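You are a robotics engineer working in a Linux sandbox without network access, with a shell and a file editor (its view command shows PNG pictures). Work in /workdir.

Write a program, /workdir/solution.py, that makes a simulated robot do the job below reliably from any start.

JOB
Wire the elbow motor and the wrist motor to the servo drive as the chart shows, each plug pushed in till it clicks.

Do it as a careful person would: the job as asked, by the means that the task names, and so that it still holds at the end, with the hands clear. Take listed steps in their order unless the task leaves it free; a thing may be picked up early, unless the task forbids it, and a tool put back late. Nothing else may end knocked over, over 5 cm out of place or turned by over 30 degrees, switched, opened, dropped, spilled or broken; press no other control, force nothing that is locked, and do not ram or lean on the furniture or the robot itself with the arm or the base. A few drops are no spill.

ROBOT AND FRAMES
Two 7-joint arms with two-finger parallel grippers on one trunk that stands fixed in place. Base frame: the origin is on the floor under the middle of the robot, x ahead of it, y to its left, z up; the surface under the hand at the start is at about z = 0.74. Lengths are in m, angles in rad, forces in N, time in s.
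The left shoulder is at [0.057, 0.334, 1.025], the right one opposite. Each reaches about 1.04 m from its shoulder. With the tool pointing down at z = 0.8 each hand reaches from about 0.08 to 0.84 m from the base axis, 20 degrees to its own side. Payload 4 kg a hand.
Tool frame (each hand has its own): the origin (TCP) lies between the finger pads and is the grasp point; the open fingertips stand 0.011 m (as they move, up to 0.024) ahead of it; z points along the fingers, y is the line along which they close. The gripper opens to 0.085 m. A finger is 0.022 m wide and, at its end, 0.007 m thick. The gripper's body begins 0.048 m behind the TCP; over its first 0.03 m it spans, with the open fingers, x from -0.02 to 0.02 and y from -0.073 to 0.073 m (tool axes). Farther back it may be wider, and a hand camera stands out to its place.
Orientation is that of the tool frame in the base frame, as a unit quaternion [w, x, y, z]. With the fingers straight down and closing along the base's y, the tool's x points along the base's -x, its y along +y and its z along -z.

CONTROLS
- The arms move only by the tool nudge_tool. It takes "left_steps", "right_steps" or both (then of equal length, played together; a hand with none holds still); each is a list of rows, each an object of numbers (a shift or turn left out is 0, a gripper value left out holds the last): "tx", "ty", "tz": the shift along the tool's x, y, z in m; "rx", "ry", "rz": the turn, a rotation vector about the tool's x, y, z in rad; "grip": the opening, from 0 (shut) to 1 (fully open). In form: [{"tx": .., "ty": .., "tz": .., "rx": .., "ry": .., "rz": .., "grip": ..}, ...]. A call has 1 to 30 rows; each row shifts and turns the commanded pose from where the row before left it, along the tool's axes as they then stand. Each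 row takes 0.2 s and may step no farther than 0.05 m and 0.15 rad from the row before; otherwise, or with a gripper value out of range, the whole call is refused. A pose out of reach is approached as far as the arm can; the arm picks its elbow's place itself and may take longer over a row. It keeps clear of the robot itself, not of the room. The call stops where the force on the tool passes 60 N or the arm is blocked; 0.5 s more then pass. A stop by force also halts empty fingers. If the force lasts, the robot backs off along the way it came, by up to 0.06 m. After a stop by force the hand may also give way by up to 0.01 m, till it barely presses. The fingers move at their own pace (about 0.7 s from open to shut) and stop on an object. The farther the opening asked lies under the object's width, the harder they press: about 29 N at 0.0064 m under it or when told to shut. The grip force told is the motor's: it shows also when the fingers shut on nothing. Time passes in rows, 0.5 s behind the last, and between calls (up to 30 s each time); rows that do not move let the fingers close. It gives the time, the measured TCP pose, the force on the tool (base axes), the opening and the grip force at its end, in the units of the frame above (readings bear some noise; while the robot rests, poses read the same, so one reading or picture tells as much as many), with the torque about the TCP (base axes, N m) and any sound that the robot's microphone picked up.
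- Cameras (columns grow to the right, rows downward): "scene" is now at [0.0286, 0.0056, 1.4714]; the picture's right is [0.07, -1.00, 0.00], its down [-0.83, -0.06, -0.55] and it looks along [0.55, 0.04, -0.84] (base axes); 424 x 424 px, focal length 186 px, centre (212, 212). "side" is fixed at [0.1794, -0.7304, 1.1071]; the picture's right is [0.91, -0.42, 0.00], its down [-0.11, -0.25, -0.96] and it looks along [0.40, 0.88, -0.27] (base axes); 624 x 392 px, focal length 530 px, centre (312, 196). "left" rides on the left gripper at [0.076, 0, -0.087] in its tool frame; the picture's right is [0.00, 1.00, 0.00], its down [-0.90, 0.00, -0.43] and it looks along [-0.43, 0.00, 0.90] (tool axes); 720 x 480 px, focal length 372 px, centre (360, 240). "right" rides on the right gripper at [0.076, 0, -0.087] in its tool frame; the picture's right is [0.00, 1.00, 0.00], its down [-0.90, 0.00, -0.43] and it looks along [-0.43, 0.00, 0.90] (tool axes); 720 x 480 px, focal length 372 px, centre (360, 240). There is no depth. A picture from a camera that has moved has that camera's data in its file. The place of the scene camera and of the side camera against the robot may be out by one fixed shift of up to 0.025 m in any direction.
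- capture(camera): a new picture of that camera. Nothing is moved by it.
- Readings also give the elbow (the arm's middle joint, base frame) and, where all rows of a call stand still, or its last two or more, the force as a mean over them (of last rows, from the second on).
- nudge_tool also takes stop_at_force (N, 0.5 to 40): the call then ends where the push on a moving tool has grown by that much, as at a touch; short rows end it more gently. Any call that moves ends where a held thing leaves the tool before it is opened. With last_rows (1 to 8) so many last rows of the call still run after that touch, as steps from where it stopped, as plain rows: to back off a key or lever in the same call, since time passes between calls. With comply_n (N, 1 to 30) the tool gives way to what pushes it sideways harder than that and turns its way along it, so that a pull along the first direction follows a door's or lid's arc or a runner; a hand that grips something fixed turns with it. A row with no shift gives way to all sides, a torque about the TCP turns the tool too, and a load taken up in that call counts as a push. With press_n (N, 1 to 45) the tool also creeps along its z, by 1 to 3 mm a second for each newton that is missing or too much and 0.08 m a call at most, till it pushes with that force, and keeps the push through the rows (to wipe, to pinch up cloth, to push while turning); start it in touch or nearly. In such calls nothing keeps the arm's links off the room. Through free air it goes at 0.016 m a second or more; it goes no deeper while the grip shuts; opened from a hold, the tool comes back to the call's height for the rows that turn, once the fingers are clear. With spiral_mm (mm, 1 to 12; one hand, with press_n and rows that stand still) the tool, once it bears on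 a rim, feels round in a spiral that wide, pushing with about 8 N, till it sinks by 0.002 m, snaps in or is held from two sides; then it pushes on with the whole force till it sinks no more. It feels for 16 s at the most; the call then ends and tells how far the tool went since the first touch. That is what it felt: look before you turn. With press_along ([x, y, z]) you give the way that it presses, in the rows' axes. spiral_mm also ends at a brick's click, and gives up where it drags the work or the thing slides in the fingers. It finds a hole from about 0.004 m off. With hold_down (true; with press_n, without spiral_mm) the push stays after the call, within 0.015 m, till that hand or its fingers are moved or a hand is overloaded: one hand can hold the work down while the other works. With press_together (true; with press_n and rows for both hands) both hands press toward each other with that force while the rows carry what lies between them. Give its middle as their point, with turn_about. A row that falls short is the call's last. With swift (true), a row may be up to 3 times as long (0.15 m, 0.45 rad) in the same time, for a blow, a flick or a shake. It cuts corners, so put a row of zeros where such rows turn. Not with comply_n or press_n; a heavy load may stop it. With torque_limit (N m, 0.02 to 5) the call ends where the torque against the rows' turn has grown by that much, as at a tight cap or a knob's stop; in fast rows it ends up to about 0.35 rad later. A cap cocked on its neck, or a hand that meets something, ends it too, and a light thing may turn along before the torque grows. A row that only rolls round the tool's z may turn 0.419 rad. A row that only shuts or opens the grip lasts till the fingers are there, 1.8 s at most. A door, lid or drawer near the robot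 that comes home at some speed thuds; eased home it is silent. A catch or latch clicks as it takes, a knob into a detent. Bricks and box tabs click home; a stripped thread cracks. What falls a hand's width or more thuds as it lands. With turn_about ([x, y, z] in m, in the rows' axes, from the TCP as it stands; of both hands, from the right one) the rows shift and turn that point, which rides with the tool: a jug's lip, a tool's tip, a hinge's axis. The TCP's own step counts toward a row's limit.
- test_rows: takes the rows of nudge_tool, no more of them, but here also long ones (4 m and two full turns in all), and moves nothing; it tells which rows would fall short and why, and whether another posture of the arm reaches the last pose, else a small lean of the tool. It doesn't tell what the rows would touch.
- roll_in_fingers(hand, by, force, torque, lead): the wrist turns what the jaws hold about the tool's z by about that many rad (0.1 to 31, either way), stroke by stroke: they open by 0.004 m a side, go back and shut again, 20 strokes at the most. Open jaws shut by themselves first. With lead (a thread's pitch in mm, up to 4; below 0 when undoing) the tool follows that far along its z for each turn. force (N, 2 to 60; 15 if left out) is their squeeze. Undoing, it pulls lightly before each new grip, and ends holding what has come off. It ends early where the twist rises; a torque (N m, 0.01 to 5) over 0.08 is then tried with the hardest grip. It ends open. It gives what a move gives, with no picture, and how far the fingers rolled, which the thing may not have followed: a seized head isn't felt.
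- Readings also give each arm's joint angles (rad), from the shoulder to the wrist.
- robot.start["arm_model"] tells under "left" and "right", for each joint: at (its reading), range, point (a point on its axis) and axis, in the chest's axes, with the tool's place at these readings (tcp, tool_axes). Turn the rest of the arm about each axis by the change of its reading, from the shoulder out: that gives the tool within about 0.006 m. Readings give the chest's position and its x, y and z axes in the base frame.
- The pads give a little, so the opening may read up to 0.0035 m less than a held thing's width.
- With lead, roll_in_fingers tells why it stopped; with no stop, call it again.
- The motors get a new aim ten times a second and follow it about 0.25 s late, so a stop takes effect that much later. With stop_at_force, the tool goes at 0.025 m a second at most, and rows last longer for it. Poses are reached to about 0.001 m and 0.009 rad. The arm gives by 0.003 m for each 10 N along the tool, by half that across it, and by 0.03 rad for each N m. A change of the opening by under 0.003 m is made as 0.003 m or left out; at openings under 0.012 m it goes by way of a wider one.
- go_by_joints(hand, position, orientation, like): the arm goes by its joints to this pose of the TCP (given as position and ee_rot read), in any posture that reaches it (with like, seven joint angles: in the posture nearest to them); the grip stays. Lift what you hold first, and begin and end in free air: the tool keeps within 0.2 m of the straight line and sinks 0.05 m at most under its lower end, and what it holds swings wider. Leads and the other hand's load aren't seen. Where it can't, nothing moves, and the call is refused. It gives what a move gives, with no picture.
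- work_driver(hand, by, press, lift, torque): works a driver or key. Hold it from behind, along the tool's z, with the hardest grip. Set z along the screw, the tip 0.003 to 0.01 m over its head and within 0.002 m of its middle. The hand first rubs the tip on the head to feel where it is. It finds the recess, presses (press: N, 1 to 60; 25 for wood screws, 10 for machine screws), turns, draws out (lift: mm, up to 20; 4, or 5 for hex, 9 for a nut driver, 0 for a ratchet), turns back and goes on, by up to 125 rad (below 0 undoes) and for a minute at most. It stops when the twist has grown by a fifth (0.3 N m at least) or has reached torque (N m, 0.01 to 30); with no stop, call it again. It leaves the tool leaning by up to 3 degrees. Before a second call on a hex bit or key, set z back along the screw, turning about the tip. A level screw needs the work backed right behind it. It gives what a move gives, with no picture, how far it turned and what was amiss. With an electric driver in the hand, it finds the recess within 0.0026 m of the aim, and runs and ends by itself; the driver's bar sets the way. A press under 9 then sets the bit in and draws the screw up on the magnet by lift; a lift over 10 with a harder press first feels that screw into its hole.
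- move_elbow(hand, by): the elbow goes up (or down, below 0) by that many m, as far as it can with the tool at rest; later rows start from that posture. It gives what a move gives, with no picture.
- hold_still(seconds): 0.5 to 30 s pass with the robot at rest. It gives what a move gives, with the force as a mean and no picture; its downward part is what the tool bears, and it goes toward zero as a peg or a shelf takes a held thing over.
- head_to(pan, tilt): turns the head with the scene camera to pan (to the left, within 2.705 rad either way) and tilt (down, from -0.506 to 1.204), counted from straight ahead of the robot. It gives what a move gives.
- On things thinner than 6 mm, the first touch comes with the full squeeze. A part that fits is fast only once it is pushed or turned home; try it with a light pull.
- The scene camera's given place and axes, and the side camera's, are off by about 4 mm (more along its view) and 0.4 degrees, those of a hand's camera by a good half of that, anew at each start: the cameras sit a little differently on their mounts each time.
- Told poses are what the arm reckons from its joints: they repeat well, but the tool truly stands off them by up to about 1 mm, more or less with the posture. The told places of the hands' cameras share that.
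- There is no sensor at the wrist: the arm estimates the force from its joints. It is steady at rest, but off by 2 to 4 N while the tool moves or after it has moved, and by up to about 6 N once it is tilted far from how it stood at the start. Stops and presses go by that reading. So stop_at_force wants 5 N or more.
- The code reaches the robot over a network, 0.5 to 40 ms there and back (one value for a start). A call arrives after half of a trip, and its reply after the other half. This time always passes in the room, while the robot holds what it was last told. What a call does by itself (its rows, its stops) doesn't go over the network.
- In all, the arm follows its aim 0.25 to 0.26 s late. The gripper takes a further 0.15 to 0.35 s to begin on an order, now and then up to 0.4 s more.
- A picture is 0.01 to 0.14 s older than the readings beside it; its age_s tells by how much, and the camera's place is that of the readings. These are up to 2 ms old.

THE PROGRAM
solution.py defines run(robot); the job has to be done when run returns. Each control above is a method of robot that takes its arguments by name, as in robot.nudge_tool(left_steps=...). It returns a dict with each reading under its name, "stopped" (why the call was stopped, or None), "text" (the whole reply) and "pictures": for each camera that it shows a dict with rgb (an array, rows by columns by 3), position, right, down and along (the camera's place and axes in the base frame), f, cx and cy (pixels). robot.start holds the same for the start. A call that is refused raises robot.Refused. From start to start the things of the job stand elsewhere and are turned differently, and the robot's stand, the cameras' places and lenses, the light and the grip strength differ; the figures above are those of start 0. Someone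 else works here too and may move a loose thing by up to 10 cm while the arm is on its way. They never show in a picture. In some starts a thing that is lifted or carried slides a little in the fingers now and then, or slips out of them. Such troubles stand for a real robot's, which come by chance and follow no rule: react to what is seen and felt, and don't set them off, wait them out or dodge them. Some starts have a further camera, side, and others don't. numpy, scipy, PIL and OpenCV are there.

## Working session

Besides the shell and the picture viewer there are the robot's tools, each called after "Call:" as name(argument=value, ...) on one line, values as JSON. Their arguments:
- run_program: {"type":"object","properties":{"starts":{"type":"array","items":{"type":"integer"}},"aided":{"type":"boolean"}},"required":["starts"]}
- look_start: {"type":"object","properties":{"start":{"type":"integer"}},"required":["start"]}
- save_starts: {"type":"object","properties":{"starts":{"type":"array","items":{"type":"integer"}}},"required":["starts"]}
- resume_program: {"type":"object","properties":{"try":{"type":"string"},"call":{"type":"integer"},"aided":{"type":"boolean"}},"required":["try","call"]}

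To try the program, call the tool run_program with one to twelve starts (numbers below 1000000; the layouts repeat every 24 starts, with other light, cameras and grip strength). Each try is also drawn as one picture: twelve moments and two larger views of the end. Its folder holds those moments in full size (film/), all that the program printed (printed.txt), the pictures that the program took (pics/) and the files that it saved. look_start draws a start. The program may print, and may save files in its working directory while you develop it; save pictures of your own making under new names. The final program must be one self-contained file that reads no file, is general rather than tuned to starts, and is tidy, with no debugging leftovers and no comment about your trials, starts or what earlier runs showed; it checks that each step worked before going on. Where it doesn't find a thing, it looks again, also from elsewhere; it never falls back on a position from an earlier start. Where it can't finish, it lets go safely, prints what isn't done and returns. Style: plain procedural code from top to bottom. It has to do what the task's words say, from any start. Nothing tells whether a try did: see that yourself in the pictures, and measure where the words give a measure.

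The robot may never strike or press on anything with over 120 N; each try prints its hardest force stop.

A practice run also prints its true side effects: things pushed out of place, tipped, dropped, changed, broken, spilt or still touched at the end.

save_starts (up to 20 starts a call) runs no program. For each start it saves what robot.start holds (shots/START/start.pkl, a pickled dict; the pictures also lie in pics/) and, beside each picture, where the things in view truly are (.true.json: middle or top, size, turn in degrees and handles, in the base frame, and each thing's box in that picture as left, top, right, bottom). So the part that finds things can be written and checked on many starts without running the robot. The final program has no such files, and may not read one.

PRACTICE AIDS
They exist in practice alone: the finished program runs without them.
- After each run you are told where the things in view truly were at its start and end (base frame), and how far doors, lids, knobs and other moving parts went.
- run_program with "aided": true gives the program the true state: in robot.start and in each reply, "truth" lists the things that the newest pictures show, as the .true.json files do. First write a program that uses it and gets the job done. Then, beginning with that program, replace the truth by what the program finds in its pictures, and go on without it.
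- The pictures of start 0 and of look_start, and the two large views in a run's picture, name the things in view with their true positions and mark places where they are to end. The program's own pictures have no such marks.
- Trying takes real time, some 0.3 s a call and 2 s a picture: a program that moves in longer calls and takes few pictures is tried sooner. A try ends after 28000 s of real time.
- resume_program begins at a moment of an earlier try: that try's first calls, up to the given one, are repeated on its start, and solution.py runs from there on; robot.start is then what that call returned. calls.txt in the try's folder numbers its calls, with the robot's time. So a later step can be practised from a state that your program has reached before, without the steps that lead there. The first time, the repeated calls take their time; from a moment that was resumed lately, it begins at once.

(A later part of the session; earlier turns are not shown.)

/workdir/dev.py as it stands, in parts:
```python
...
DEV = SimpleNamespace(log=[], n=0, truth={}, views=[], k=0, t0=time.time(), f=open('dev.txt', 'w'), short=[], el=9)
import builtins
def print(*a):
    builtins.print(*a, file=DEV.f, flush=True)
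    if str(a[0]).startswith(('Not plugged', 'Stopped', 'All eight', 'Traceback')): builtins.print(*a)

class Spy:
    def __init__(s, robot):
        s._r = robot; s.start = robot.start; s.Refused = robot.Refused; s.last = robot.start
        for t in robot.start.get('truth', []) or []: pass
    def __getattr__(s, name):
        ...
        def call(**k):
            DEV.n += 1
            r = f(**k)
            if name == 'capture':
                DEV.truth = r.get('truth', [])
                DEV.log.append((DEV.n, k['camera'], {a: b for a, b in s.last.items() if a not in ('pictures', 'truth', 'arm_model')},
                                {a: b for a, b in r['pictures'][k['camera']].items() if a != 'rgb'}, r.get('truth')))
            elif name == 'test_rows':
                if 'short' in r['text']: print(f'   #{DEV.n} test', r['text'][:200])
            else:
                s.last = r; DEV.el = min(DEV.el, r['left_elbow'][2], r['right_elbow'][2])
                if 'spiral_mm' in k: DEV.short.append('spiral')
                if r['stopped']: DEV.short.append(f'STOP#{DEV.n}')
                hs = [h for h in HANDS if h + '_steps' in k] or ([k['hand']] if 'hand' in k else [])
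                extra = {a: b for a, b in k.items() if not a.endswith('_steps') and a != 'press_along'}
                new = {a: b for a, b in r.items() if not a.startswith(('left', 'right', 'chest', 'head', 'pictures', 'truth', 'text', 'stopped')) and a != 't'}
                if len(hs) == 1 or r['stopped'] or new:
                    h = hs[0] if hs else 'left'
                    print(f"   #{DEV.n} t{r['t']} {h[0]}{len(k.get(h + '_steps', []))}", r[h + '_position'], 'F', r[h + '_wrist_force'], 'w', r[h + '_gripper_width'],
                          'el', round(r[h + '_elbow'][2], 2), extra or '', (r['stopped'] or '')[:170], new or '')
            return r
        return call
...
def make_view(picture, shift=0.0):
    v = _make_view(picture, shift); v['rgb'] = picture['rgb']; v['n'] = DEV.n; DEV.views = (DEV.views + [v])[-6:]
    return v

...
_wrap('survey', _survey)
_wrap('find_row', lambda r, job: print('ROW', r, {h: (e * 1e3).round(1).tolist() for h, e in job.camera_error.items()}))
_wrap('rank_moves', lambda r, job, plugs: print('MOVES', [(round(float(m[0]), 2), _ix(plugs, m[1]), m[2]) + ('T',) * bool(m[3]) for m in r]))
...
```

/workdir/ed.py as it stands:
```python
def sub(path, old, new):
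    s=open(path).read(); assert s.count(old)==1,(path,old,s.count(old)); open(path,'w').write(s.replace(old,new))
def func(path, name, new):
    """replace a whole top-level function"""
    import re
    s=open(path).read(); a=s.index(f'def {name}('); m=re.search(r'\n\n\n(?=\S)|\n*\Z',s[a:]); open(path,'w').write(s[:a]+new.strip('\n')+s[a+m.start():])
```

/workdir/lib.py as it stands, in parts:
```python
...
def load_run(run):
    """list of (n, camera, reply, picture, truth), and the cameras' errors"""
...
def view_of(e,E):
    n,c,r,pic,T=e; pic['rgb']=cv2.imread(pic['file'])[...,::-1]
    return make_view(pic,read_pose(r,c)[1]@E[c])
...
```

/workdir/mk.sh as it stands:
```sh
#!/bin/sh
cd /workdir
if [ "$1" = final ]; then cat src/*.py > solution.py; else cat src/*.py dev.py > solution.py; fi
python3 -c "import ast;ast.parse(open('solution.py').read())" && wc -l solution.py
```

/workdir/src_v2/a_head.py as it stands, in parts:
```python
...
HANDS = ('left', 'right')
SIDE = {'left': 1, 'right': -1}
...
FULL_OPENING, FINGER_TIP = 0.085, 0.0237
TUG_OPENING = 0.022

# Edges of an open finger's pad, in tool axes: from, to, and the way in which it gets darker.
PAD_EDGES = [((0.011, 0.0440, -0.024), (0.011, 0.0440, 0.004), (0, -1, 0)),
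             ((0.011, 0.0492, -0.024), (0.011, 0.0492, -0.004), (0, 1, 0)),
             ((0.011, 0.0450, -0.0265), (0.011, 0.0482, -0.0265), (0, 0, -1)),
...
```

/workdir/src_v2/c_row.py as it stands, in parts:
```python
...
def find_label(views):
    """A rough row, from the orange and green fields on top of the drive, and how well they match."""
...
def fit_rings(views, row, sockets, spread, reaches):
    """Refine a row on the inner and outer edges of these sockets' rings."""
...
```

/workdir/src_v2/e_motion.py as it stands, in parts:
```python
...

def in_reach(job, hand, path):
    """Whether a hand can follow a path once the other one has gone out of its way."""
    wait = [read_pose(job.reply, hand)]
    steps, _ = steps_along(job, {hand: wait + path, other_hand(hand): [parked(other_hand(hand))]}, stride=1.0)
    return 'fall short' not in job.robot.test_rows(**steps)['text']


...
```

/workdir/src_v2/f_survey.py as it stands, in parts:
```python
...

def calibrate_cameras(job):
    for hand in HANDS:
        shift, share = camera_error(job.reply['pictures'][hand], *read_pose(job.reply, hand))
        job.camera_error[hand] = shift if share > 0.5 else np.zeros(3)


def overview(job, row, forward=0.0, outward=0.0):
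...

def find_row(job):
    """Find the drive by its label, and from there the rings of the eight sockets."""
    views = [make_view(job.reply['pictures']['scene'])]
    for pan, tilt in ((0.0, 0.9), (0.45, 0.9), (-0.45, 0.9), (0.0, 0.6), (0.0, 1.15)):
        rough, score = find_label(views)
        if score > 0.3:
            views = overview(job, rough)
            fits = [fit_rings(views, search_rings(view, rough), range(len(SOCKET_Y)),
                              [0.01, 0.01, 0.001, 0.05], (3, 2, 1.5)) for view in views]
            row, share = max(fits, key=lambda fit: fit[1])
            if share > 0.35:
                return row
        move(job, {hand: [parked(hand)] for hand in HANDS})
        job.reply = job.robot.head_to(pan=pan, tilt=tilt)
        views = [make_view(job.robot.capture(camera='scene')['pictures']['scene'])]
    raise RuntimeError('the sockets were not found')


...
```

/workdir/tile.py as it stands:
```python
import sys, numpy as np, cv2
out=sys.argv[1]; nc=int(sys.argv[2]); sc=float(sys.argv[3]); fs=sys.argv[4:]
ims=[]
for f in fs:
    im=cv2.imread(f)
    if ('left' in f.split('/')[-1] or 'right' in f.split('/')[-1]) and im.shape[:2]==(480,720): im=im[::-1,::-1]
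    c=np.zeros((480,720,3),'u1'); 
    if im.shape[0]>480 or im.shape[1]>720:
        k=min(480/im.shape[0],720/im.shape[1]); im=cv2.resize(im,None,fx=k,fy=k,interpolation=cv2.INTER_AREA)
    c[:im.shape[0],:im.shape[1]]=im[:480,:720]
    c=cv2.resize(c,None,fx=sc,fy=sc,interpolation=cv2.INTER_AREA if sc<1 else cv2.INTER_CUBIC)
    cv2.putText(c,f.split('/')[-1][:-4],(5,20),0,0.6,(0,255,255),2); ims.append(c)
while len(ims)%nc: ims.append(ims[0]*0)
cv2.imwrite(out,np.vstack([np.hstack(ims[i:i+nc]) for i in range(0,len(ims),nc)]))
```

```bash
cd /workdir; sed -n 50,57p runs/011_start19/calls.txt | cut -c1-200; python3 - <<'EOF'
from lib import *
L,E,row=load_run('011_start19')
for e in L:
    if 48<e[0]<58: print(e[0],e[1],{k:v for k,v in e[2].items() if 'pos' in k or 'joint' in k or 'elbow' in k})
EOF
grep -h -m2 '^  ring' runs/01[01]_*/dev.txt | awk '{printf "%s ", $NF}'; echo; grep -B3 -A8 '#199' runs/011_start19/dev.txt | cut -c1-250; python3 tile.py v/a.jpg 2 0.55 runs/011_start17/s006.jpg runs/011_start3062/s006.jpg runs/011_start19/s051.jpg runs/011_start19/s19*.jpg
```

```text
50 57.4 s capture
51 57.4 s capture
52 59.6 s test_rows
53 61.9 s nudge_tool
54 64.5 s nudge_tool
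55 64.5 s capture
56 64.6 s capture
57 66.8 s test_rows
50 left {'left_position': [0.4372, 0.0539, 1.1276], 'left_joint angles': [0.12, 0.639, -1.066, 0.979, 0.45, 1.854, 2.154], 'left_elbow': [0.306, 0.309, 1.366], 'right_position': [0.4376, -0.1966, 1.1279], 'right_joint angles': [1.089, 0.532, 1.414, 1.279, -0.506, 1.866, -2.93], 'right_elbow': [0.171, -0.1409, 1.3839], "left joints allow a turn about the tool's z of": [1.047, -5.76], "right joints allow a turn about the tool's z of": [0.349, -6.283], 'chest position': [0.0001, 0.0, 1.0248]}
51 right {'left_position': [0.4372, 0.0539, 1.1276], 'left_joint angles': [0.12, 0.639, -1.066, 0.979, 0.45, 1.854, 2.154], 'left_elbow': [0.306, 0.309, 1.366], 'right_position': [0.4376, -0.1966, 1.1279], 'right_joint angles': [1.089, 0.532, 1.414, 1.279, -0.506, 1.866, -2.93], 'right_elbow': [0.171, -0.1409, 1.3839], "left joints allow a turn about the tool's z of": [1.047, -5.76], "right joints allow a turn about the tool's z of": [0.349, -6.283], 'chest position': [0.0001, 0.0, 1.0248]}
55 left {'left_position': [0.4395, 0.0555, 1.1289], 'left_joint angles': [0.117, 0.649, -1.082, 0.967, 0.464, 1.866, 2.149], 'left_elbow': [0.309, 0.3092, 1.3641], 'right_position': [0.4378, -0.1954, 1.1267], 'right_joint angles': [1.101, 0.689, 1.686, 1.279, -0.674, 1.99, -2.752], 'right_elbow': [0.194, -0.093, 1.345], "left joints allow a turn about the tool's z of": [1.047, -5.76], "right joints allow a turn about the tool's z of": [0.349, -6.283], 'chest position': [0.0001, 0.0, 1.0248]}
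56 right {'left_position': [0.4395, 0.0555, 1.1289], 'left_joint angles': [0.117, 0.649, -1.082, 0.967, 0.464, 1.866, 2.149], 'left_elbow': [0.309, 0.3092, 1.3641], 'right_position': [0.4378, -0.1954, 1.1267], 'right_joint angles': [1.101, 0.689, 1.686, 1.279, -0.674, 1.99, -2.752], 'right_elbow': [0.194, -0.093, 1.345], "left joints allow a turn about the tool's z of": [1.047, -5.76], "right joints allow a turn about the tool's z of": [0.349, -6.283], 'chest position': [0.0001, 0.0, 1.0248]}
0.54 0.54 0.49 0.49 0.58 0.58 0.61 0.61 0.55 0.54 0.58 0.59 0.55 0.54 0.58 0.59 0.55 0.55 0.55 0.56 0.57 0.57 0.52 0.52 0.52 0.52 0.57 0.57 0.40 0.42 0.59 0.59 0.50 0.51 0.70 0.70 0.48 0.48 0.67 0.66 0.51 0.51 0.51 0.51 0.41 0.45 0.54 0.54 
SURVEY #198 real 466s 0o>1 S0 | 1o>0 S2 | 2o>3 S3 | 3o>2 S6 | 4g>5 S1 | 5g>4 S4 | 6g>7 S7 | 7g>6 [-15, -191, 11] -63
  TUG (np.float64(0.667069210413614), (array([ 0.5161, -0.1994,  0.7664]), np.float64(-0.8517449170296949), array([-0.047 ,  0.0708,  0.    ])))
MOVES [(2.67, 7, 5, 'T'), (7.0, 7, 5)]
   #199 test right hand would fall short: row 3, 4, 5 (row 3: joint 7 at its end (1 is at the shoulder); short by 0.038 m and 0.14 rad; another posture of the arm reaches the last pose)
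   #202 t272.8 l1 [0.5148, -0.2, 0.8247] F [0.4, 0.4, 0.6] w 0.022 el 1.14   
   #203 t275.7 l3 [0.5172, -0.1989, 0.7668] F [1.2, 0.6, 1.8] w 0.022 el 1.11 {'stop_at_force': 10}  
   #204 t276.8 l1 [0.5171, -0.2, 0.7668] F [0.8, 1.3, 1.6] w 0.0036 el 1.11   
   #205 t277.5 l1 [0.5172, -0.2003, 0.7709] F [1.5, 1.1, -0.8] w 0.0036 el 1.12   
   #206 t281.4 l5 [0.4702, -0.1288, 0.7712] F [1.0, -0.1, 0.6] w 0.0036 el 1.17 {'stop_at_force': 8}  
   #207 t282.5 l1 [0.4701, -0.1288, 0.7711] F [1.0, -0.1, 0.9] w 0.0175 el 1.17   
   #208 t284.2 l6 [0.4699, -0.1284, 0.8999] F [0.5, 1.8, -0.2] w 0.0175 el 1.23   
SURVEY #211 real 495s 0o>1 S0 | 1o>0 S2 | 2o>3 S3 | 3o>2 S6 | 4g>5 S1 | 5g>4 S4 | 6g>7 S7 | 7g>6 [-37, -95, 12] -13
```

View /workdir/v/a.jpg

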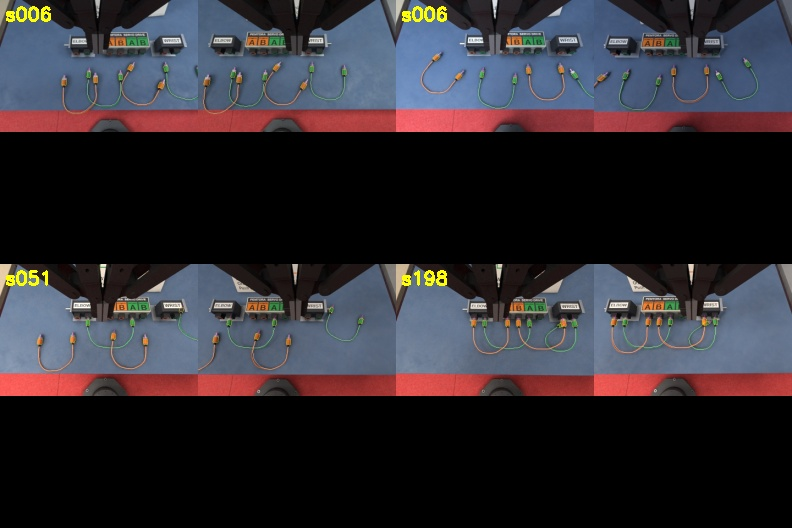

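```bash
cd /workdir; python3 - <<'EOF'
from lib import *
np.set_printoptions(precision=2)
for s in range(24):
    d=pickle.load(open(f'shots/{s}/start.pkl','rb'))
    print(s,np.array(d['left_joint angles']),np.array(d['right_joint angles']))
print({h:[j['range'] for j in d['arm_model'][h]['joints']] if 'joints' in d['arm_model'][h] else d['arm_model'][h] for h in HANDS})
for dd in sorted(glob.glob('runs/01[01]_*')):
    L=pickle.load(open(dd+'/log.pkl','rb'))
    O=[e[2] for e in L if e[2]['left_position'][2]>1.1 and e[2]['right_position'][2]>1.1 and e[1]=='left']
    print(dd[5:].ljust(14),*[f"{h[0]} elbow y {' '.join('%2d'%round(100*SIDE[h]*(o[h+'_elbow'][1])) for o in O[::2])} j7 {O[0][h+'_joint angles'][6]:.1f}>{O[-1][h+'_joint angles'][6]:.1f} |" for h in HANDS])
EOF
```

```text
0 [-0.63  0.22 -1.11  1.57  0.2   1.47  2.64] [-0.36  0.34 -1.01  1.55  0.29  1.42  2.47]
1 [-0.2   0.35 -0.88  1.51  0.27  1.41  2.45] [-0.77  0.47 -1.36  1.41  0.46  1.62  2.6 ]
2 [-0.2   0.18 -0.63  1.57  0.11  1.43  2.71] [ 0.27  0.36 -0.39  1.35  0.14  1.45  2.49]
3 [-0.02  0.22 -0.5   1.53  0.11  1.42  2.65] [-0.44  0.54 -1.05  1.51  0.47  1.36  2.49]
4 [ 0.52  0.5   0.84  1.46 -0.38  1.34 -2.8 ] [-0.27  0.55 -0.93  1.42  0.45  1.38  2.47]
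5 [-0.11  0.32 -0.41  1.44  0.13  1.41  2.84] [ 0.04  0.37 -0.64  1.48  0.22  1.36  2.45]
6 [ 0.06  0.33 -0.56  1.49  0.18  1.37  2.51] [-0.19  0.51 -0.81  1.36  0.37  1.42  2.53]
7 [ 0.21  0.41 -0.51  1.4   0.2   1.38  2.42] [-0.83  0.39 -1.55  1.54  0.39  1.59  2.44]
8 [ 0.18  0.61 -0.53  1.19  0.3   1.41  2.46] [-0.82  0.53 -1.46  1.47  0.52  1.6   2.55]
9 [ 0.37  0.65 -0.38  0.91  0.23  1.61  2.48] [ 0.45  0.4   0.89  1.59 -0.32  1.3  -2.67]
10 [-0.27  0.31 -0.52  1.61  0.16  1.27  2.86] [-0.21  0.56 -0.87  1.43  0.43  1.35  2.47]
11 [-0.45  0.35 -1.14  1.53  0.32  1.47  2.44] [-0.18  0.31 -0.8   1.53  0.22  1.4   2.51]
12 [-0.18  0.5  -0.75  1.43  0.34  1.35  2.56] [-0.52  0.52 -1.19  1.4   0.48  1.54  2.51]
13 [-0.54  0.45 -1.09  1.42  0.4   1.51  2.61] [ 0.04  0.35 -0.65  1.35  0.21  1.51  2.47]
14 [-0.67  0.53 -1.31  1.49  0.52  1.51  2.51] [-0.08  0.33 -0.73  1.43  0.21  1.47  2.49]
15 [ 0.36  0.41 -0.33  1.31  0.13  1.44  2.46] [-0.82  0.57 -1.55  1.42  0.58  1.68  2.49]
16 [-0.56  0.73 -1.27  1.34  0.69  1.55  2.51] [ 0.06  0.3  -0.56  1.4   0.16  1.48  2.53]
17 [-0.31  0.44 -0.83  1.42  0.33  1.42  2.62] [-0.51  0.28 -1.12  1.47  0.25  1.54  2.54]
18 [-0.16  0.56 -0.82  1.4   0.41  1.35  2.47] [ 0.53  0.46  0.94  1.48 -0.37  1.39 -2.72]
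19 [ 0.21  0.43 -0.53  1.42  0.21  1.36  2.4 ] [ 0.68  0.47  1.2   1.43 -0.44  1.53 -2.64]
20 [-0.03  0.35 -0.38  1.41  0.13  1.4   2.8 ] [-0.63  0.61 -1.41  1.44  0.6   1.59  2.41]
21 [-0.59  0.71 -1.34  1.46  0.69  1.5   2.4 ] [ 0.09  0.3  -0.52  1.39  0.15  1.49  2.54]
22 [ 0.14  0.34 -0.52  1.33  0.17  1.52  2.5 ] [-0.33  0.55 -0.97  1.48  0.46  1.35  2.48]
23 [-0.18  0.48 -0.71  1.46  0.32  1.32  2.59] [ 0.14  0.36 -0.57  1.26  0.19  1.58  2.47]
{'left': {'at': [-0.18326, 0.47822, -0.71035, 1.45979, 0.31608, 1.32034, 2.59181], 'range': [[-3.05433, 3.05433], [-2.19911, 2.19911], [-3.05433, 3.05433], [0.03491, 2.53073], [-3.05433, 3.05433], [-2.04204, 2.04204], [-3.05433, 3.05433]], 'point': [[0.06, 0.33, -0.1284], [0.059, 0.3353, 0.0], [0.153, 0.3592, 0.1868], [0.2455, 0.3714, 0.3755], [0.4149, 0.2605, 0.3256], [0.5023, 0.2068, 0.2993], [0.5022, 0.2068, 0.1319]], 'axis': [[0.0, 0.0, -1.0], [-0.1822, 0.9833, 0.0], [0.4524, 0.0838, 0.8879], [0.4311, 0.851, -0.3], [0.826, -0.506, -0.2484], [0.5227, 0.8525, 0.0012], [0.0002, 0.0013, -1.0]], 'slides': [False, False, False, False, False, False, False], 'tcp': [0.5023, 0.207, -0.0102], 'tool_axes': [[-1.0, 0.0002, -0.0002], [0.0002, 1.0, 0.0013], [0.0002, 0.0013, -1.0]]}, 'right': {'at': [0.13736, 0.35867, -0.56933, 1.25681, 0.19024, 1.57725, 2.46598], 'range': [[-3.05433, 3.05433], [-2.19911, 2.19911], [-3.05433, 3.05433], [0.03491, 2.53073], [-3.05433, 3.05433], [-2.04204, 2.04204], [-3.05433, 3.05433]], 'point': [[0.06, -0.33, -0.1284], [0.0607, -0.3353, 0.0], [0.1348, -0.3315, 0.197], [0.204, -0.3165, 0.3952], [0.3627, -0.1813, 0.398], [0.4453, -0.1149, 0.3989], [0.4453, -0.1146, 0.2314]], 'axis': [[0.0, 0.0, 1.0], [-0.1369, 0.9906, 0.0], [-0.3478, -0.048, -0.9363], [-0.6153, 0.7652, 0.1893], [-0.7802, -0.6254, -0.0079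], [-0.6255, 0.7803, 0.0003], [-0.001, -0.0011, 1.0]], 'slides': [False, False, False, False, False, False, False], 'tcp': [0.4455, -0.1144, 0.0894], 'tool_axes': [[-1.0, -0.0002, -0.001], [-0.0002, 1.0, 0.0011], [0.001, 0.0011, -1.0]]}}
010_start1     l elbow y 26 29 29 29 29 29 j7 2.3>2.2 | r elbow y 40 40 39 36 40 41 j7 2.4>2.4 |
010_start11    l elbow y 38 38 37 40 40 j7 2.3>2.2 | r elbow y 33 36 36 36 36 j7 2.4>2.1 |
010_start12    l elbow y 22 24 24 24 23 24 j7 2.6>2.4 | r elbow y 36 37 37 37 38 38 j7 2.5>2.5 |
010_start13    l elbow y 35 36 37 37 37 38 j7 2.4>2.3 | r elbow y 30 32 32 33 33 32 j7 2.5>2.3 |
010_start14    l elbow y 34 35 34 35 35 35 j7 2.4>2.4 | r elbow y 27 29 29 29 29 29 j7 2.5>2.4 |
010_start15    l elbow y 22 23 24 24 24 24 j7 2.4>2.2 | r elbow y 44 44 43 43 43 43 j7 2.4>2.5 |
010_start2     l elbow y 34 40 39 40 39 40 j7 2.5>2.2 | r elbow y 31 30 36 36 36 36 j7 2.5>2.1 |
010_start3     l elbow y 28 33 34 33 34 j7 2.5>2.2 | r elbow y 34 35 34 37 36 j7 2.4>2.3 |
010_start4     l elbow y 12  9 11 12  7 j7 -3.1>-2.8 | r elbow y 35 36 36 36 36 j7 2.3>2.1 |
010_start6     l elbow y 31 31 35 35 35 36 j7 2.5>2.2 | r elbow y 34 38 39 38 39 38 j7 2.4>2.3 |
010_start7     l elbow y 29 28 33 33 33 33 j7 2.4>2.1 | r elbow y 42 43 42 41 42 43 j7 2.3>2.3 |
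010_start8     l elbow y 30 33 33 33 33 j7 2.3>2.1 | r elbow y 42 42 41 40 42 j7 2.3>2.3 |
011_start1038  l elbow y 29 36 35 35 35 36 j7 2.4>2.2 | r elbow y 40 39 39 38 39 38 j7 2.2>2.3 |
011_start16    l elbow y 37 39 39 40 39 39 j7 2.3>2.3 | r elbow y 30 34 35 35 35 35 j7 2.5>2.2 |
011_start17    l elbow y 29 31 33 33 34 34 j7 2.4>2.3 | r elbow y 35 36 36 37 36 37 j7 2.4>2.3 |
011_start18    l elbow y 29 33 33 33 33 j7 2.2>2.0 | r elbow y 19  8  8  7  8 j7 -3.1>-2.7 |
011_start19    l elbow y 29 31 31 31 31 31 31 j7 2.4>2.1 | r elbow y 16 16  9  9  9 10 10 j7 -3.1>-2.8 |
011_start20    l elbow y 30 29 35 35 35 36 j7 2.5>2.2 | r elbow y 39 39 39 39 39 38 j7 2.2>2.3 |
011_start2050  l elbow y 31 32 35 35 35 35 j7 2.5>2.4 | r elbow y 30 28 29 29 29 29 j7 2.5>2.4 |
011_start21    l elbow y 42 41 41 41 41 j7 2.4>2.4 | r elbow y 23 27 28 28 28 j7 2.4>2.2 |
011_start22    l elbow y 30 33 37 37 37 37 j7 2.4>2.1 | r elbow y 38 39 40 39 39 39 j7 2.4>2.2 |
011_start23    l elbow y 35 35 40 39 40 40 j7 2.5>2.2 | r elbow y 31 36 37 36 36 36 j7 2.4>2.2 |
011_start3062  l elbow y 34 35 35 34 34 35 j7 2.5>2.4 | r elbow y 27 29 30 30 30 29 j7 2.5>2.4 |
011_start4074  l elbow y 24 33 33 33 33 j7 2.4>2.0 | r elbow y 44 43 42 43 44 j7 2.3>2.3 |
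```

```bash
cd /workdir; python3 - <<'EOF'
from ed import *
sub('src/a_head.py','''TUG_OPENING = 0.022
''','''TUG_OPENING = 0.022

# Joint angles with the elbow out to the side, at which each wrist can turn far outward.
POSTURE = [-0.3, 0.45, -0.9, 1.45, 0.35, 1.45, 2.5]
''')
sub('src/e_motion.py','''def in_reach(''','''def take_posture(job, hand):
    """Swing an arm round into its working posture, with the hand staying where it is."""
    if abs(job.reply[hand + '_joint angles'][-1] - POSTURE[-1]) > np.pi:
        try:
            job.reply = job.robot.go_by_joints(hand=hand, position=job.reply[hand + '_position'],
                                               orientation=job.reply[hand + '_ee_rot'], like=POSTURE)
        except job.robot.Refused:
            print('The', hand, 'arm keeps its posture for now.')


def in_reach(''')
sub('src/z_run.py','''    calibrate_cameras(job)
    job.row = find_row(job)
''','''    calibrate_cameras(job)
    start_view = make_view(job.reply['pictures']['scene'])
    for hand in HANDS:
        take_posture(job, hand)
    job.row = find_row(job, start_view)
''')
sub('src/f_survey.py','''def find_row(job):
    """Find the drive by its label, and from there the rings of the eight sockets."""
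    views = [make_view(job.reply['pictures']['scene'])]
    for pan, tilt in ((0.0, 0.9), (0.45, 0.9), (-0.45, 0.9), (0.0, 0.6), (0.0, 1.15)):
        rough, score = find_label(views)
''','''def find_row(job, scene):
    """Find the drive by its label, and from there the rings of the eight sockets."""
    for pan, tilt in ((0.0, 0.9), (0.45, 0.9), (-0.45, 0.9), (0.0, 0.6), (0.0, 1.15)):
        rough, score = find_label([scene])
''')
sub('src/f_survey.py','''        views = [make_view(job.robot.capture(camera='scene')['pictures']['scene'])]''','''        scene = make_view(job.robot.capture(camera='scene')['pictures']['scene'])''')
sub('dev.py',"lambda r, job: print('ROW'","lambda r, job, *a: print('ROW'")
EOF
cat > t19.py <<'EOF'
from lib import *
for run in ['011_start17','011_start3062','011_start2050','010_start11','011_start20']:
    L,E,row=load_run(run); views=[view_of(e,E) for e in L[:2]]
    f=lambda r: fit_rings(views,r,range(8),[.01,.01,.001,.05],(3,2,1.5))[1]
    print(run,[round(float(f(row+[dx,dy,0,0])),2) for dx,dy in ((0,0),(0,.025),(0,.05),(0,-.05),(0,.1),(.03,0),(-.03,0),(-.06,.02),(.06,0),(.01,0),(0,.008))])
for s in range(24):
    d=pickle.load(open(f'shots/{s}/start.pkl','rb')); print(round(float(find_label([make_view(d['pictures']['scene'])])[1]),2),end=' ')
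EOF
python3 t19.py; grep -l head_to runs/01*/calls.txt
```

```text
011_start17 [0.43, 0.09, 0.14, 0.12, 0.05, 0.05, 0.0, 0.01, 0.07, 0.13, 0.36]
011_start3062 [0.44, 0.12, 0.16, 0.11, 0.07, 0.03, 0.0, 0.0, 0.07, 0.11, 0.39]
011_start2050 [0.47, 0.1, 0.18, 0.15, 0.06, 0.06, 0.0, 0.01, 0.08, 0.12, 0.46]
010_start11 [0.5, 0.13, 0.19, 0.14, 0.07, 0.03, 0.01, 0.01, 0.08, 0.13, 0.46]
011_start20 [0.7, 0.14, 0.22, 0.19, 0.1, 0.05, 0.0, 0.01, 0.06, 0.15, 0.7]
0.7 0.73 0.66 0.71 0.71 0.72 0.72 0.72 0.72 0.75 0.69 0.7 0.7 0.74 0.72 0.71 0.72 0.68 0.7 0.71 0.73 0.69 0.63 0.73 
```

```bash
cd /workdir; python3 - <<'EOF'
from ed import *
sub('src/f_survey.py','share > 0.35','share > 0.26')
sub('dev.py','''            r = f(**k)
''','''            hs = [h for h in HANDS if h + '_steps' in k]
            if DROPS and name == 'nudge_tool' and k.get('stop_at_force') == 12 and s.last[hs[0] + '_position'][2] > 0.8 and DEV.rng.random() < DROPS and sum(x.startswith('DROP') for x in DEV.short) < 4:
                rows = k[hs[0] + '_steps']; f(**{hs[0] + '_steps': rows[:DEV.rng.integers(len(rows)) + 1]})
                f(**{hs[0] + '_steps': [{'grip': 0.35}]}); r = f(**{hs[0] + '_steps': [{'grip': 0.0}]}); DEV.n += 2
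                r['stopped'] = 'test drop'; DEV.short.append('DROP')
            else:
                r = f(**k)
''')
sub('dev.py','''s.last = robot.start
''','''s.last = robot.start; DEV.rng = np.random.default_rng(int(robot.start['left_position'][0] * 1e4))
''')
sub('dev.py','''import builtins
''','''import builtins
DROPS = 0.22
''')
EOF
./mk.sh
```

```text
1156 solution.py
```

Call:
run_program(starts=[4,9,18,19,5013,6017,7020,8003], aided=true)

```text
start 4: the program ran to its end; ended at 356 s after 264 calls; force stops 0; side effects: none; picture: runs/012_start4/film.png
truly, at the start (base frame, m): orange lead middle [0.37, 0.427, 0.744]; orange plug middle [0.487, 0.465, 0.749], turned -111.0 degrees; orange plug middle [0.431, 0.319, 0.749], turned -111.0 degrees; green lead middle [0.349, 0.143, 0.745]; green plug middle [0.463, 0.194, 0.748], turned -103.0 degrees; green plug middle [0.421, 0.045, 0.748], turned -105.0 degrees; orange lead middle [0.357, 0.092, 0.744]; orange plug middle [0.48, 0.106, 0.749], turned -123.0 degrees; orange plug middle [0.396, -0.026, 0.749], turned -123.0 degrees; green lead middle [0.359, -0.169, 0.743]; green plug middle [0.444, -0.08, 0.748], turned -83.0 degrees; green plug middle [0.464, -0.234, 0.748], turned -83.0 degrees; wiring chart middle [0.848, 0.162, 0.873], turned -82.0 degrees
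truly, at the end (base frame, m): orange lead middle [0.413, 0.181, 0.777]; orange plug middle [0.508, 0.26, 0.79], turned -90.0 degrees; orange plug middle [0.508, 0.105, 0.79], turned -90.0 degrees; green lead middle [0.42, 0.106, 0.777]; green plug middle [0.508, 0.21, 0.79], turned -89.0 degrees; green plug middle [0.508, 0.005, 0.79], turned -90.0 degrees; orange lead middle [0.421, -0.048, 0.777]; orange plug middle [0.508, 0.055, 0.79], turned -90.0 degrees; orange plug middle [0.508, -0.15, 0.79], turned -90.0 degrees; green lead middle [0.413, -0.121, 0.774]; green plug middle [0.508, -0.045, 0.79], turned -90.0 degrees; green plug middle [0.508, -0.2, 0.79], turned -90.0 degrees
All eight plugs have clicked home.
4 1 DROP STOP#62 3FAIL#64 tug 5 DROP STOP#113 7FAIL#115 6 3 DROP STOP#173 2FAIL#175 DROP STOP#189 0FAIL#191 7 2 0 | elbow 1.26 real 620

start 9: the program ran to its end; ended at 333 s after 223 calls; force stops 0; side effects: none; picture: runs/012_start9/film.png
truly, at the start (base frame, m): orange lead middle [0.372, 0.196, 0.744]; orange plug middle [0.479, 0.259, 0.749], turned -98.0 degrees; orange plug middle [0.456, 0.105, 0.749], turned -98.0 degrees; green lead middle [0.399, -0.039, 0.743]; green plug middle [0.478, 0.056, 0.748], turned -79.0 degrees; green plug middle [0.509, -0.097, 0.748], turned -79.0 degrees; orange lead middle [0.376, -0.207, 0.744]; orange plug middle [0.492, -0.166, 0.749], turned -110.0 degrees; orange plug middle [0.44, -0.313, 0.749], turned -110.0 degrees; green lead middle [0.348, -0.48, 0.743]; green plug middle [0.417, -0.377, 0.748], turned -73.0 degrees; green plug middle [0.464, -0.526, 0.748], turned -73.0 degrees; wiring chart middle [0.826, -0.125, 0.873], turned -86.0 degrees
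truly, at the end (base frame, m): orange lead middle [0.462, 0.032, 0.779]; orange plug middle [0.558, 0.11, 0.79], turned -90.0 degrees; orange plug middle [0.558, -0.045, 0.79], turned -90.0 degrees; green lead middle [0.47, -0.043, 0.777]; green plug middle [0.558, 0.06, 0.79], turned -90.0 degrees; green plug middle [0.558, -0.145, 0.79], turned -90.0 degrees; orange lead middle [0.47, -0.199, 0.781]; orange plug middle [0.558, -0.095, 0.79], turned -90.0 degrees; orange plug middle [0.558, -0.3, 0.79], turned -90.0 degrees; green lead middle [0.462, -0.273, 0.777]; green plug middle [0.558, -0.195, 0.79], turned -90.0 degrees; green plug middle [0.558, -0.35, 0.79], turned -90.0 degrees
All eight plugs have clicked home.
2 0 4 1 6 tug 3 DROP STOP#162 5FAIL#164 tug 7 5 | elbow 1.24 real 572

start 18: the program ran to its end; ended at 390 s after 277 calls; force stops 0; side effects: none; picture: runs/012_start18/film.png
truly, at the start (base frame, m): orange lead middle [0.341, 0.282, 0.744]; orange plug middle [0.464, 0.298, 0.749], turned -121.0 degrees; orange plug middle [0.383, 0.165, 0.749], turned -121.0 degrees; green lead middle [0.336, -0.063, 0.745]; green plug middle [0.433, 0.014, 0.748], turned -90.0 degrees; green plug middle [0.432, -0.142, 0.748], turned -91.0 degrees; orange lead middle [0.356, -0.135, 0.744]; orange plug middle [0.472, -0.093, 0.749], turned -109.0 degrees; orange plug middle [0.421, -0.241, 0.749], turned -109.0 degrees; green lead middle [0.442, -0.465, 0.743]; green plug middle [0.482, -0.348, 0.748], turned -58.0 degrees; green plug middle [0.565, -0.481, 0.748], turned -58.0 degrees; wiring chart middle [0.789, -0.089, 0.873], turned -97.0 degrees
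truly, at the end (base frame, m): orange lead middle [0.412, 0.082, 0.779]; orange plug middle [0.508, 0.16, 0.79], turned -90.0 degrees; orange plug middle [0.508, 0.005, 0.79], turned -90.0 degrees; green lead middle [0.42, 0.006, 0.779]; green plug middle [0.508, 0.11, 0.79], turned -90.0 degrees; green plug middle [0.508, -0.095, 0.79], turned -89.0 degrees; orange lead middle [0.42, -0.147, 0.778]; orange plug middle [0.508, -0.045, 0.79], turned -90.0 degrees; orange plug middle [0.508, -0.25, 0.79], turned -91.0 degrees; green lead middle [0.412, -0.221, 0.78]; green plug middle [0.508, -0.145, 0.79], turned -90.0 degrees; green plug middle [0.508, -0.3, 0.791], turned -91.0 degrees
All eight plugs have clicked home.
3 6 4 1 2 DROP STOP#131 0FAIL#133 5 DROP STOP#171 7FAIL#173 0 DROP STOP#209 7FAIL#211 DROP STOP#225 7FAIL#227 tug tug 7 | elbow 1.23 real 682

start 19: the program ran to its end; ended at 465 s after 320 calls; force stops 0; side effects: none; picture: runs/012_start19/film.png
truly, at the start (base frame, m): orange lead middle [0.386, 0.257, 0.744]; orange plug middle [0.477, 0.341, 0.749], turned -86.0 degrees; orange plug middle [0.487, 0.185, 0.749], turned -86.0 degrees; green lead middle [0.414, -0.028, 0.743]; green plug middle [0.484, 0.073, 0.748], turned -73.0 degrees; green plug middle [0.528, -0.076, 0.748], turned -74.0 degrees; orange lead middle [0.388, -0.079, 0.745]; orange plug middle [0.491, -0.011, 0.749], turned -93.0 degrees; orange plug middle [0.478, -0.16, 0.749], turned -93.0 degrees; green lead middle [0.529, -0.414, 0.743]; green plug middle [0.649, -0.381, 0.748], turned -114.0 degrees; green plug middle [0.587, -0.524, 0.748], turned -114.0 degrees
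truly, at the end (base frame, m): orange lead middle [0.462, 0.084, 0.779]; orange plug middle [0.558, 0.16, 0.79], turned -90.0 degrees; orange plug middle [0.558, 0.005, 0.79], turned -90.0 degrees; green lead middle [0.469, 0.007, 0.776]; green plug middle [0.558, 0.11, 0.79], turned -88.0 degrees; green plug middle [0.558, -0.095, 0.79], turned -90.0 degrees; orange lead middle [0.472, -0.144, 0.78]; orange plug middle [0.558, -0.045, 0.79], turned -90.0 degrees; orange plug middle [0.558, -0.25, 0.789], turned -90.0 degrees; green lead middle [0.462, -0.22, 0.776]; green plug middle [0.558, -0.145, 0.79], turned -90.0 degrees; green plug middle [0.558, -0.3, 0.79], turned -90.0 degrees
All eight plugs have clicked home.
DROP STOP#19 4FAIL#21 1 4 DROP STOP#82 3FAIL#84 DROP STOP#99 2FAIL#101 0 tug DROP STOP#150 2FAIL#152 6 7 tug 3 tug 2 tug tug 5 | elbow 1.21 real 841

start 5013: the program ran to its end; ended at 400 s after 286 calls; force stops 0; side effects: none; picture: runs/012_start5013/film.png
truly, at the start (base frame, m): orange lead middle [0.435, 0.275, 0.746]; orange plug middle [0.532, 0.351, 0.749], turned -89.0 degrees; orange plug middle [0.532, 0.195, 0.749], turned -93.0 degrees; green lead middle [0.442, 0.187, 0.745]; green plug middle [0.554, 0.246, 0.748], turned -99.0 degrees; green plug middle [0.523, 0.102, 0.748], turned -95.0 degrees; orange lead middle [0.471, 0.076, 0.744]; orange plug middle [0.566, 0.154, 0.749], turned -89.0 degrees; orange plug middle [0.568, -0.002, 0.749], turned -91.0 degrees; green lead middle [0.413, -0.205, 0.743]; green plug middle [0.514, -0.133, 0.748], turned -93.0 degrees; green plug middle [0.505, -0.288, 0.748], turned -93.0 degrees
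truly, at the end (base frame, m): orange lead middle [0.512, 0.231, 0.778]; orange plug middle [0.608, 0.31, 0.79], turned -89.0 degrees; orange plug middle [0.608, 0.155, 0.79], turned -90.0 degrees; green lead middle [0.52, 0.158, 0.778]; green plug middle [0.608, 0.26, 0.79], turned -90.0 degrees; green plug middle [0.608, 0.055, 0.79], turned -90.0 degrees; orange lead middle [0.52, 0.003, 0.777]; orange plug middle [0.608, 0.105, 0.79], turned -90.0 degrees; orange plug middle [0.608, -0.1, 0.791], turned -90.0 degrees; green lead middle [0.512, -0.071, 0.78]; green plug middle [0.608, 0.005, 0.79], turned -90.0 degrees; green plug middle [0.608, -0.15, 0.79], turned -91.0 degrees
All eight plugs have clicked home.
DROP STOP#18 4FAIL#20 1 3 tug 6 2 DROP STOP#134 0FAIL#136 DROP STOP#150 0FAIL#152 4 5 7 DROP STOP#235 0FAIL#237 tug tug 0 | elbow 1.19 real 714

start 6017: the program ran to its end; ended at 348 s after 246 calls; force stops 0; side effects: none; picture: runs/012_start6017/film.png
truly, at the start (base frame, m): orange lead middle [0.413, 0.191, 0.745]; orange plug middle [0.505, 0.267, 0.749], turned -89.0 degrees; orange plug middle [0.516, 0.121, 0.749], turned -88.0 degrees; green lead middle [0.438, 0.083, 0.743]; green plug middle [0.541, 0.153, 0.748], turned -93.0 degrees; green plug middle [0.528, 0.003, 0.748], turned -92.0 degrees; orange lead middle [0.449, -0.062, 0.744]; orange plug middle [0.572, -0.05, 0.749], turned -123.0 degrees; orange plug middle [0.486, -0.181, 0.749], turned -123.0 degrees; green lead middle [0.464, -0.286, 0.743]; green plug middle [0.568, -0.219, 0.748], turned -96.0 degrees; green plug middle [0.552, -0.374, 0.748], turned -96.0 degrees
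truly, at the end (base frame, m): orange lead middle [0.512, 0.132, 0.781]; orange plug middle [0.608, 0.21, 0.791], turned -89.0 degrees; orange plug middle [0.608, 0.055, 0.791], turned -90.0 degrees; green lead middle [0.52, 0.056, 0.78]; green plug middle [0.608, 0.16, 0.791], turned -89.0 degrees; green plug middle [0.608, -0.045, 0.79], turned -90.0 degrees; orange lead middle [0.52, -0.097, 0.778]; orange plug middle [0.608, 0.005, 0.79], turned -90.0 degrees; orange plug middle [0.608, -0.2, 0.791], turned -91.0 degrees; green lead middle [0.512, -0.171, 0.779]; green plug middle [0.608, -0.095, 0.79], turned -90.0 degrees; green plug middle [0.608, -0.25, 0.79], turned -91.0 degrees
All eight plugs have clicked home.
DROP STOP#17 0FAIL#19 2 DROP STOP#57 0FAIL#59 5 DROP STOP#96 7FAIL#98 3 tug 6 4 1 7 0 | elbow 1.19 real 631

start 7020: the program ran to its end; ended at 416 s after 288 calls; force stops 0; side effects: none; picture: runs/012_start7020/film.png
truly, at the start (base frame, m): orange lead middle [0.482, 0.263, 0.744]; orange plug middle [0.558, 0.36, 0.749], turned -77.0 degrees; orange plug middle [0.593, 0.208, 0.749], turned -77.0 degrees; green lead middle [0.43, -0.06, 0.742]; green plug middle [0.533, 0.008, 0.748], turned -95.0 degrees; green plug middle [0.519, -0.147, 0.748], turned -95.0 degrees; orange lead middle [0.539, -0.159, 0.744]; orange plug middle [0.656, -0.1, 0.749], turned -105.0 degrees; orange plug middle [0.616, -0.25, 0.749], turned -105.0 degrees; green lead middle [0.472, -0.354, 0.743]; green plug middle [0.592, -0.321, 0.748], turned -113.0 degrees; green plug middle [0.53, -0.464, 0.748], turned -113.0 degrees; wiring chart middle [0.906, -0.203, 0.873], turned -93.0 degrees
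truly, at the end (base frame, m): orange lead middle [0.562, 0.082, 0.778]; orange plug middle [0.658, 0.16, 0.79], turned -89.0 degrees; orange plug middle [0.658, 0.005, 0.79], turned -90.0 degrees; green lead middle [0.569, 0.008, 0.782]; green plug middle [0.658, 0.11, 0.79], turned -90.0 degrees; green plug middle [0.658, -0.095, 0.79], turned -90.0 degrees; orange lead middle [0.57, -0.154, 0.776]; orange plug middle [0.658, -0.045, 0.79], turned -90.0 degrees; orange plug middle [0.658, -0.25, 0.79], turned -90.0 degrees; green lead middle [0.563, -0.22, 0.777]; green plug middle [0.658, -0.145, 0.79], turned -90.0 degrees; green plug middle [0.658, -0.3, 0.79], turned -90.0 degrees
All eight plugs have clicked home.
tug DROP STOP#31 3FAIL#33 DROP STOP#48 5FAIL#50 DROP STOP#64 7FAIL#66 DROP STOP#80 6FAIL#82 2 tug 0 3 1 tug 4 6 5 7 | elbow 1.16 real 737

start 8003: the program ran to its end; ended at 430 s after 313 calls; force stops 0; side effects: none; picture: runs/012_start8003/film.png
truly, at the start (base frame, m): orange lead middle [0.418, 0.421, 0.744]; orange plug middle [0.539, 0.445, 0.749], turned -118.0 degrees; orange plug middle [0.466, 0.307, 0.749], turned -118.0 degrees; green lead middle [0.368, 0.12, 0.743]; green plug middle [0.455, 0.209, 0.748], turned -83.0 degrees; green plug middle [0.473, 0.054, 0.748], turned -83.0 degrees; orange lead middle [0.317, 0.036, 0.745]; orange plug middle [0.423, 0.099, 0.75], turned -98.0 degrees; orange plug middle [0.402, -0.054, 0.749], turned -98.0 degrees; green lead middle [0.376, -0.298, 0.743]; green plug middle [0.494, -0.258, 0.748], turned -110.0 degrees; green plug middle [0.44, -0.405, 0.748], turned -110.0 degrees; wiring chart middle [0.85, 0.061, 0.873], turned -94.0 degrees
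truly, at the end (base frame, m): orange lead middle [0.412, 0.184, 0.778]; orange plug middle [0.508, 0.26, 0.79], turned -90.0 degrees; orange plug middle [0.508, 0.105, 0.79], turned -90.0 degrees; green lead middle [0.421, 0.108, 0.772]; green plug middle [0.508, 0.21, 0.79], turned -90.0 degrees; green plug middle [0.508, 0.005, 0.79], turned -90.0 degrees; orange lead middle [0.42, -0.048, 0.778]; orange plug middle [0.508, 0.055, 0.79], turned -90.0 degrees; orange plug middle [0.508, -0.15, 0.79], turned -90.0 degrees; green lead middle [0.412, -0.122, 0.779]; green plug middle [0.508, -0.045, 0.79], turned -90.0 degrees; green plug middle [0.508, -0.2, 0.79], turned -90.0 degrees
All eight plugs have clicked home.
4 1 DROP STOP#62 3FAIL#64 6 tug DROP STOP#114 5FAIL#116 7 tug 3 DROP STOP#187 2FAIL#189 tug 0 tug DROP STOP#249 5FAIL#251 2 tug 5 | elbow 1.25 real 776
```

```bash
cd /workdir; ls runs | tail -9; cp -r src src_v3
python3 sm.py 012 | sed 's/#[0-9]* stopped[^;]*;\?//g' | cut -c1-700; grep -h go_by runs/012_*/calls.txt; grep -h "'like'" runs/012_*/dev.txt | cut -c1-110; grep -c "keeps its posture" runs/012_*/dev.txt | tr '\n' ' '
```

```text
011_start4074
012_start18
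012_start19
012_start4
012_start5013
012_start6017
012_start7020
012_start8003
012_start9
start4 #62 short; #113 short; #173 short; #189 short; #227 held d[1.0, -0.2, -1.3] p-8.5 sh0.97 e[0.2, 0.1, -0.6]
start9 #162 short
start18 #61 held d[0.5, 0.2, -0.2] p-9.0 sh0.97 e[1.3, -0.2, -2.0]; #131 short; #171 short; #209 short; #225 short
start19 #19 short; #82 short; #99 short; #150 short
start5013 #18 short; #134 short; #150 short; #165 held d[-0.1, -0.2, -0.1] p-10.1 sh1.0 e[0.3, -0.0, -0.9]; #235 short
start6017 #0 ring 0.49; #0 ring 0.49; #17 short; #32 held d[2.3, -0.2, -4.3] p2.1 sh0.97 e[0.5, 0.3, -0.7]; #57 short; #96 short; #189 held d[0.4, -0.0, -3.1] p1.1 sh0.97 e[-0.2, 0.4, 0.1]; #233 held d[1.6, -0.2, -3.9] p1.8 sh1.0 e[-0.2, 0.2, 0.1]
start7020 #31 short; #48 short; #64 short; #80 short; #207 held d[-1.1, -0.4, 2.4] p-6.7 sh0.97 e[0.6, 0.1, -0.3]
start8003 #62 short; #114 short; #187 short; #249 short; #298 held d[1.0, 0.1, 0.1] p-12.5 sh0.95 e[1.0, 0.4, -1.2]
1 17.1 s go_by_joints
1 16.8 s go_by_joints
1 16.9 s go_by_joints
1 16.7 s go_by_joints
   #1 t17.1 r0 [0.5141, -0.3596, 1.0325] F [-1.2, -1.7, 1.7] w 0.0852 el 1.37 {'hand': 'right', 'position': [0
   #1 t16.8 r0 [0.4985, -0.3587, 1.073] F [2.2, 1.2, -1.1] w 0.0852 el 1.36 {'hand': 'right', 'position': [0.4
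   #1 t16.9 l0 [0.5332, 0.3317, 1.009] F [0.0, -0.2, 1.0] w 0.0853 el 1.36 {'hand': 'left', 'position': [0.533
   #1 t16.7 r0 [0.4854, -0.398, 1.016] F [-0.9, -0.1, -0.8] w 0.0852 el 1.35 {'hand': 'right', 'position': [0.
runs/012_start18/dev.txt:0 runs/012_start19/dev.txt:0 runs/012_start4/dev.txt:0 runs/012_start5013/dev.txt:0 runs/012_start6017/dev.txt:0 runs/012_start7020/dev.txt:0 runs/012_start8003/dev.txt:0 runs/012_start9/dev.txt:0 
```

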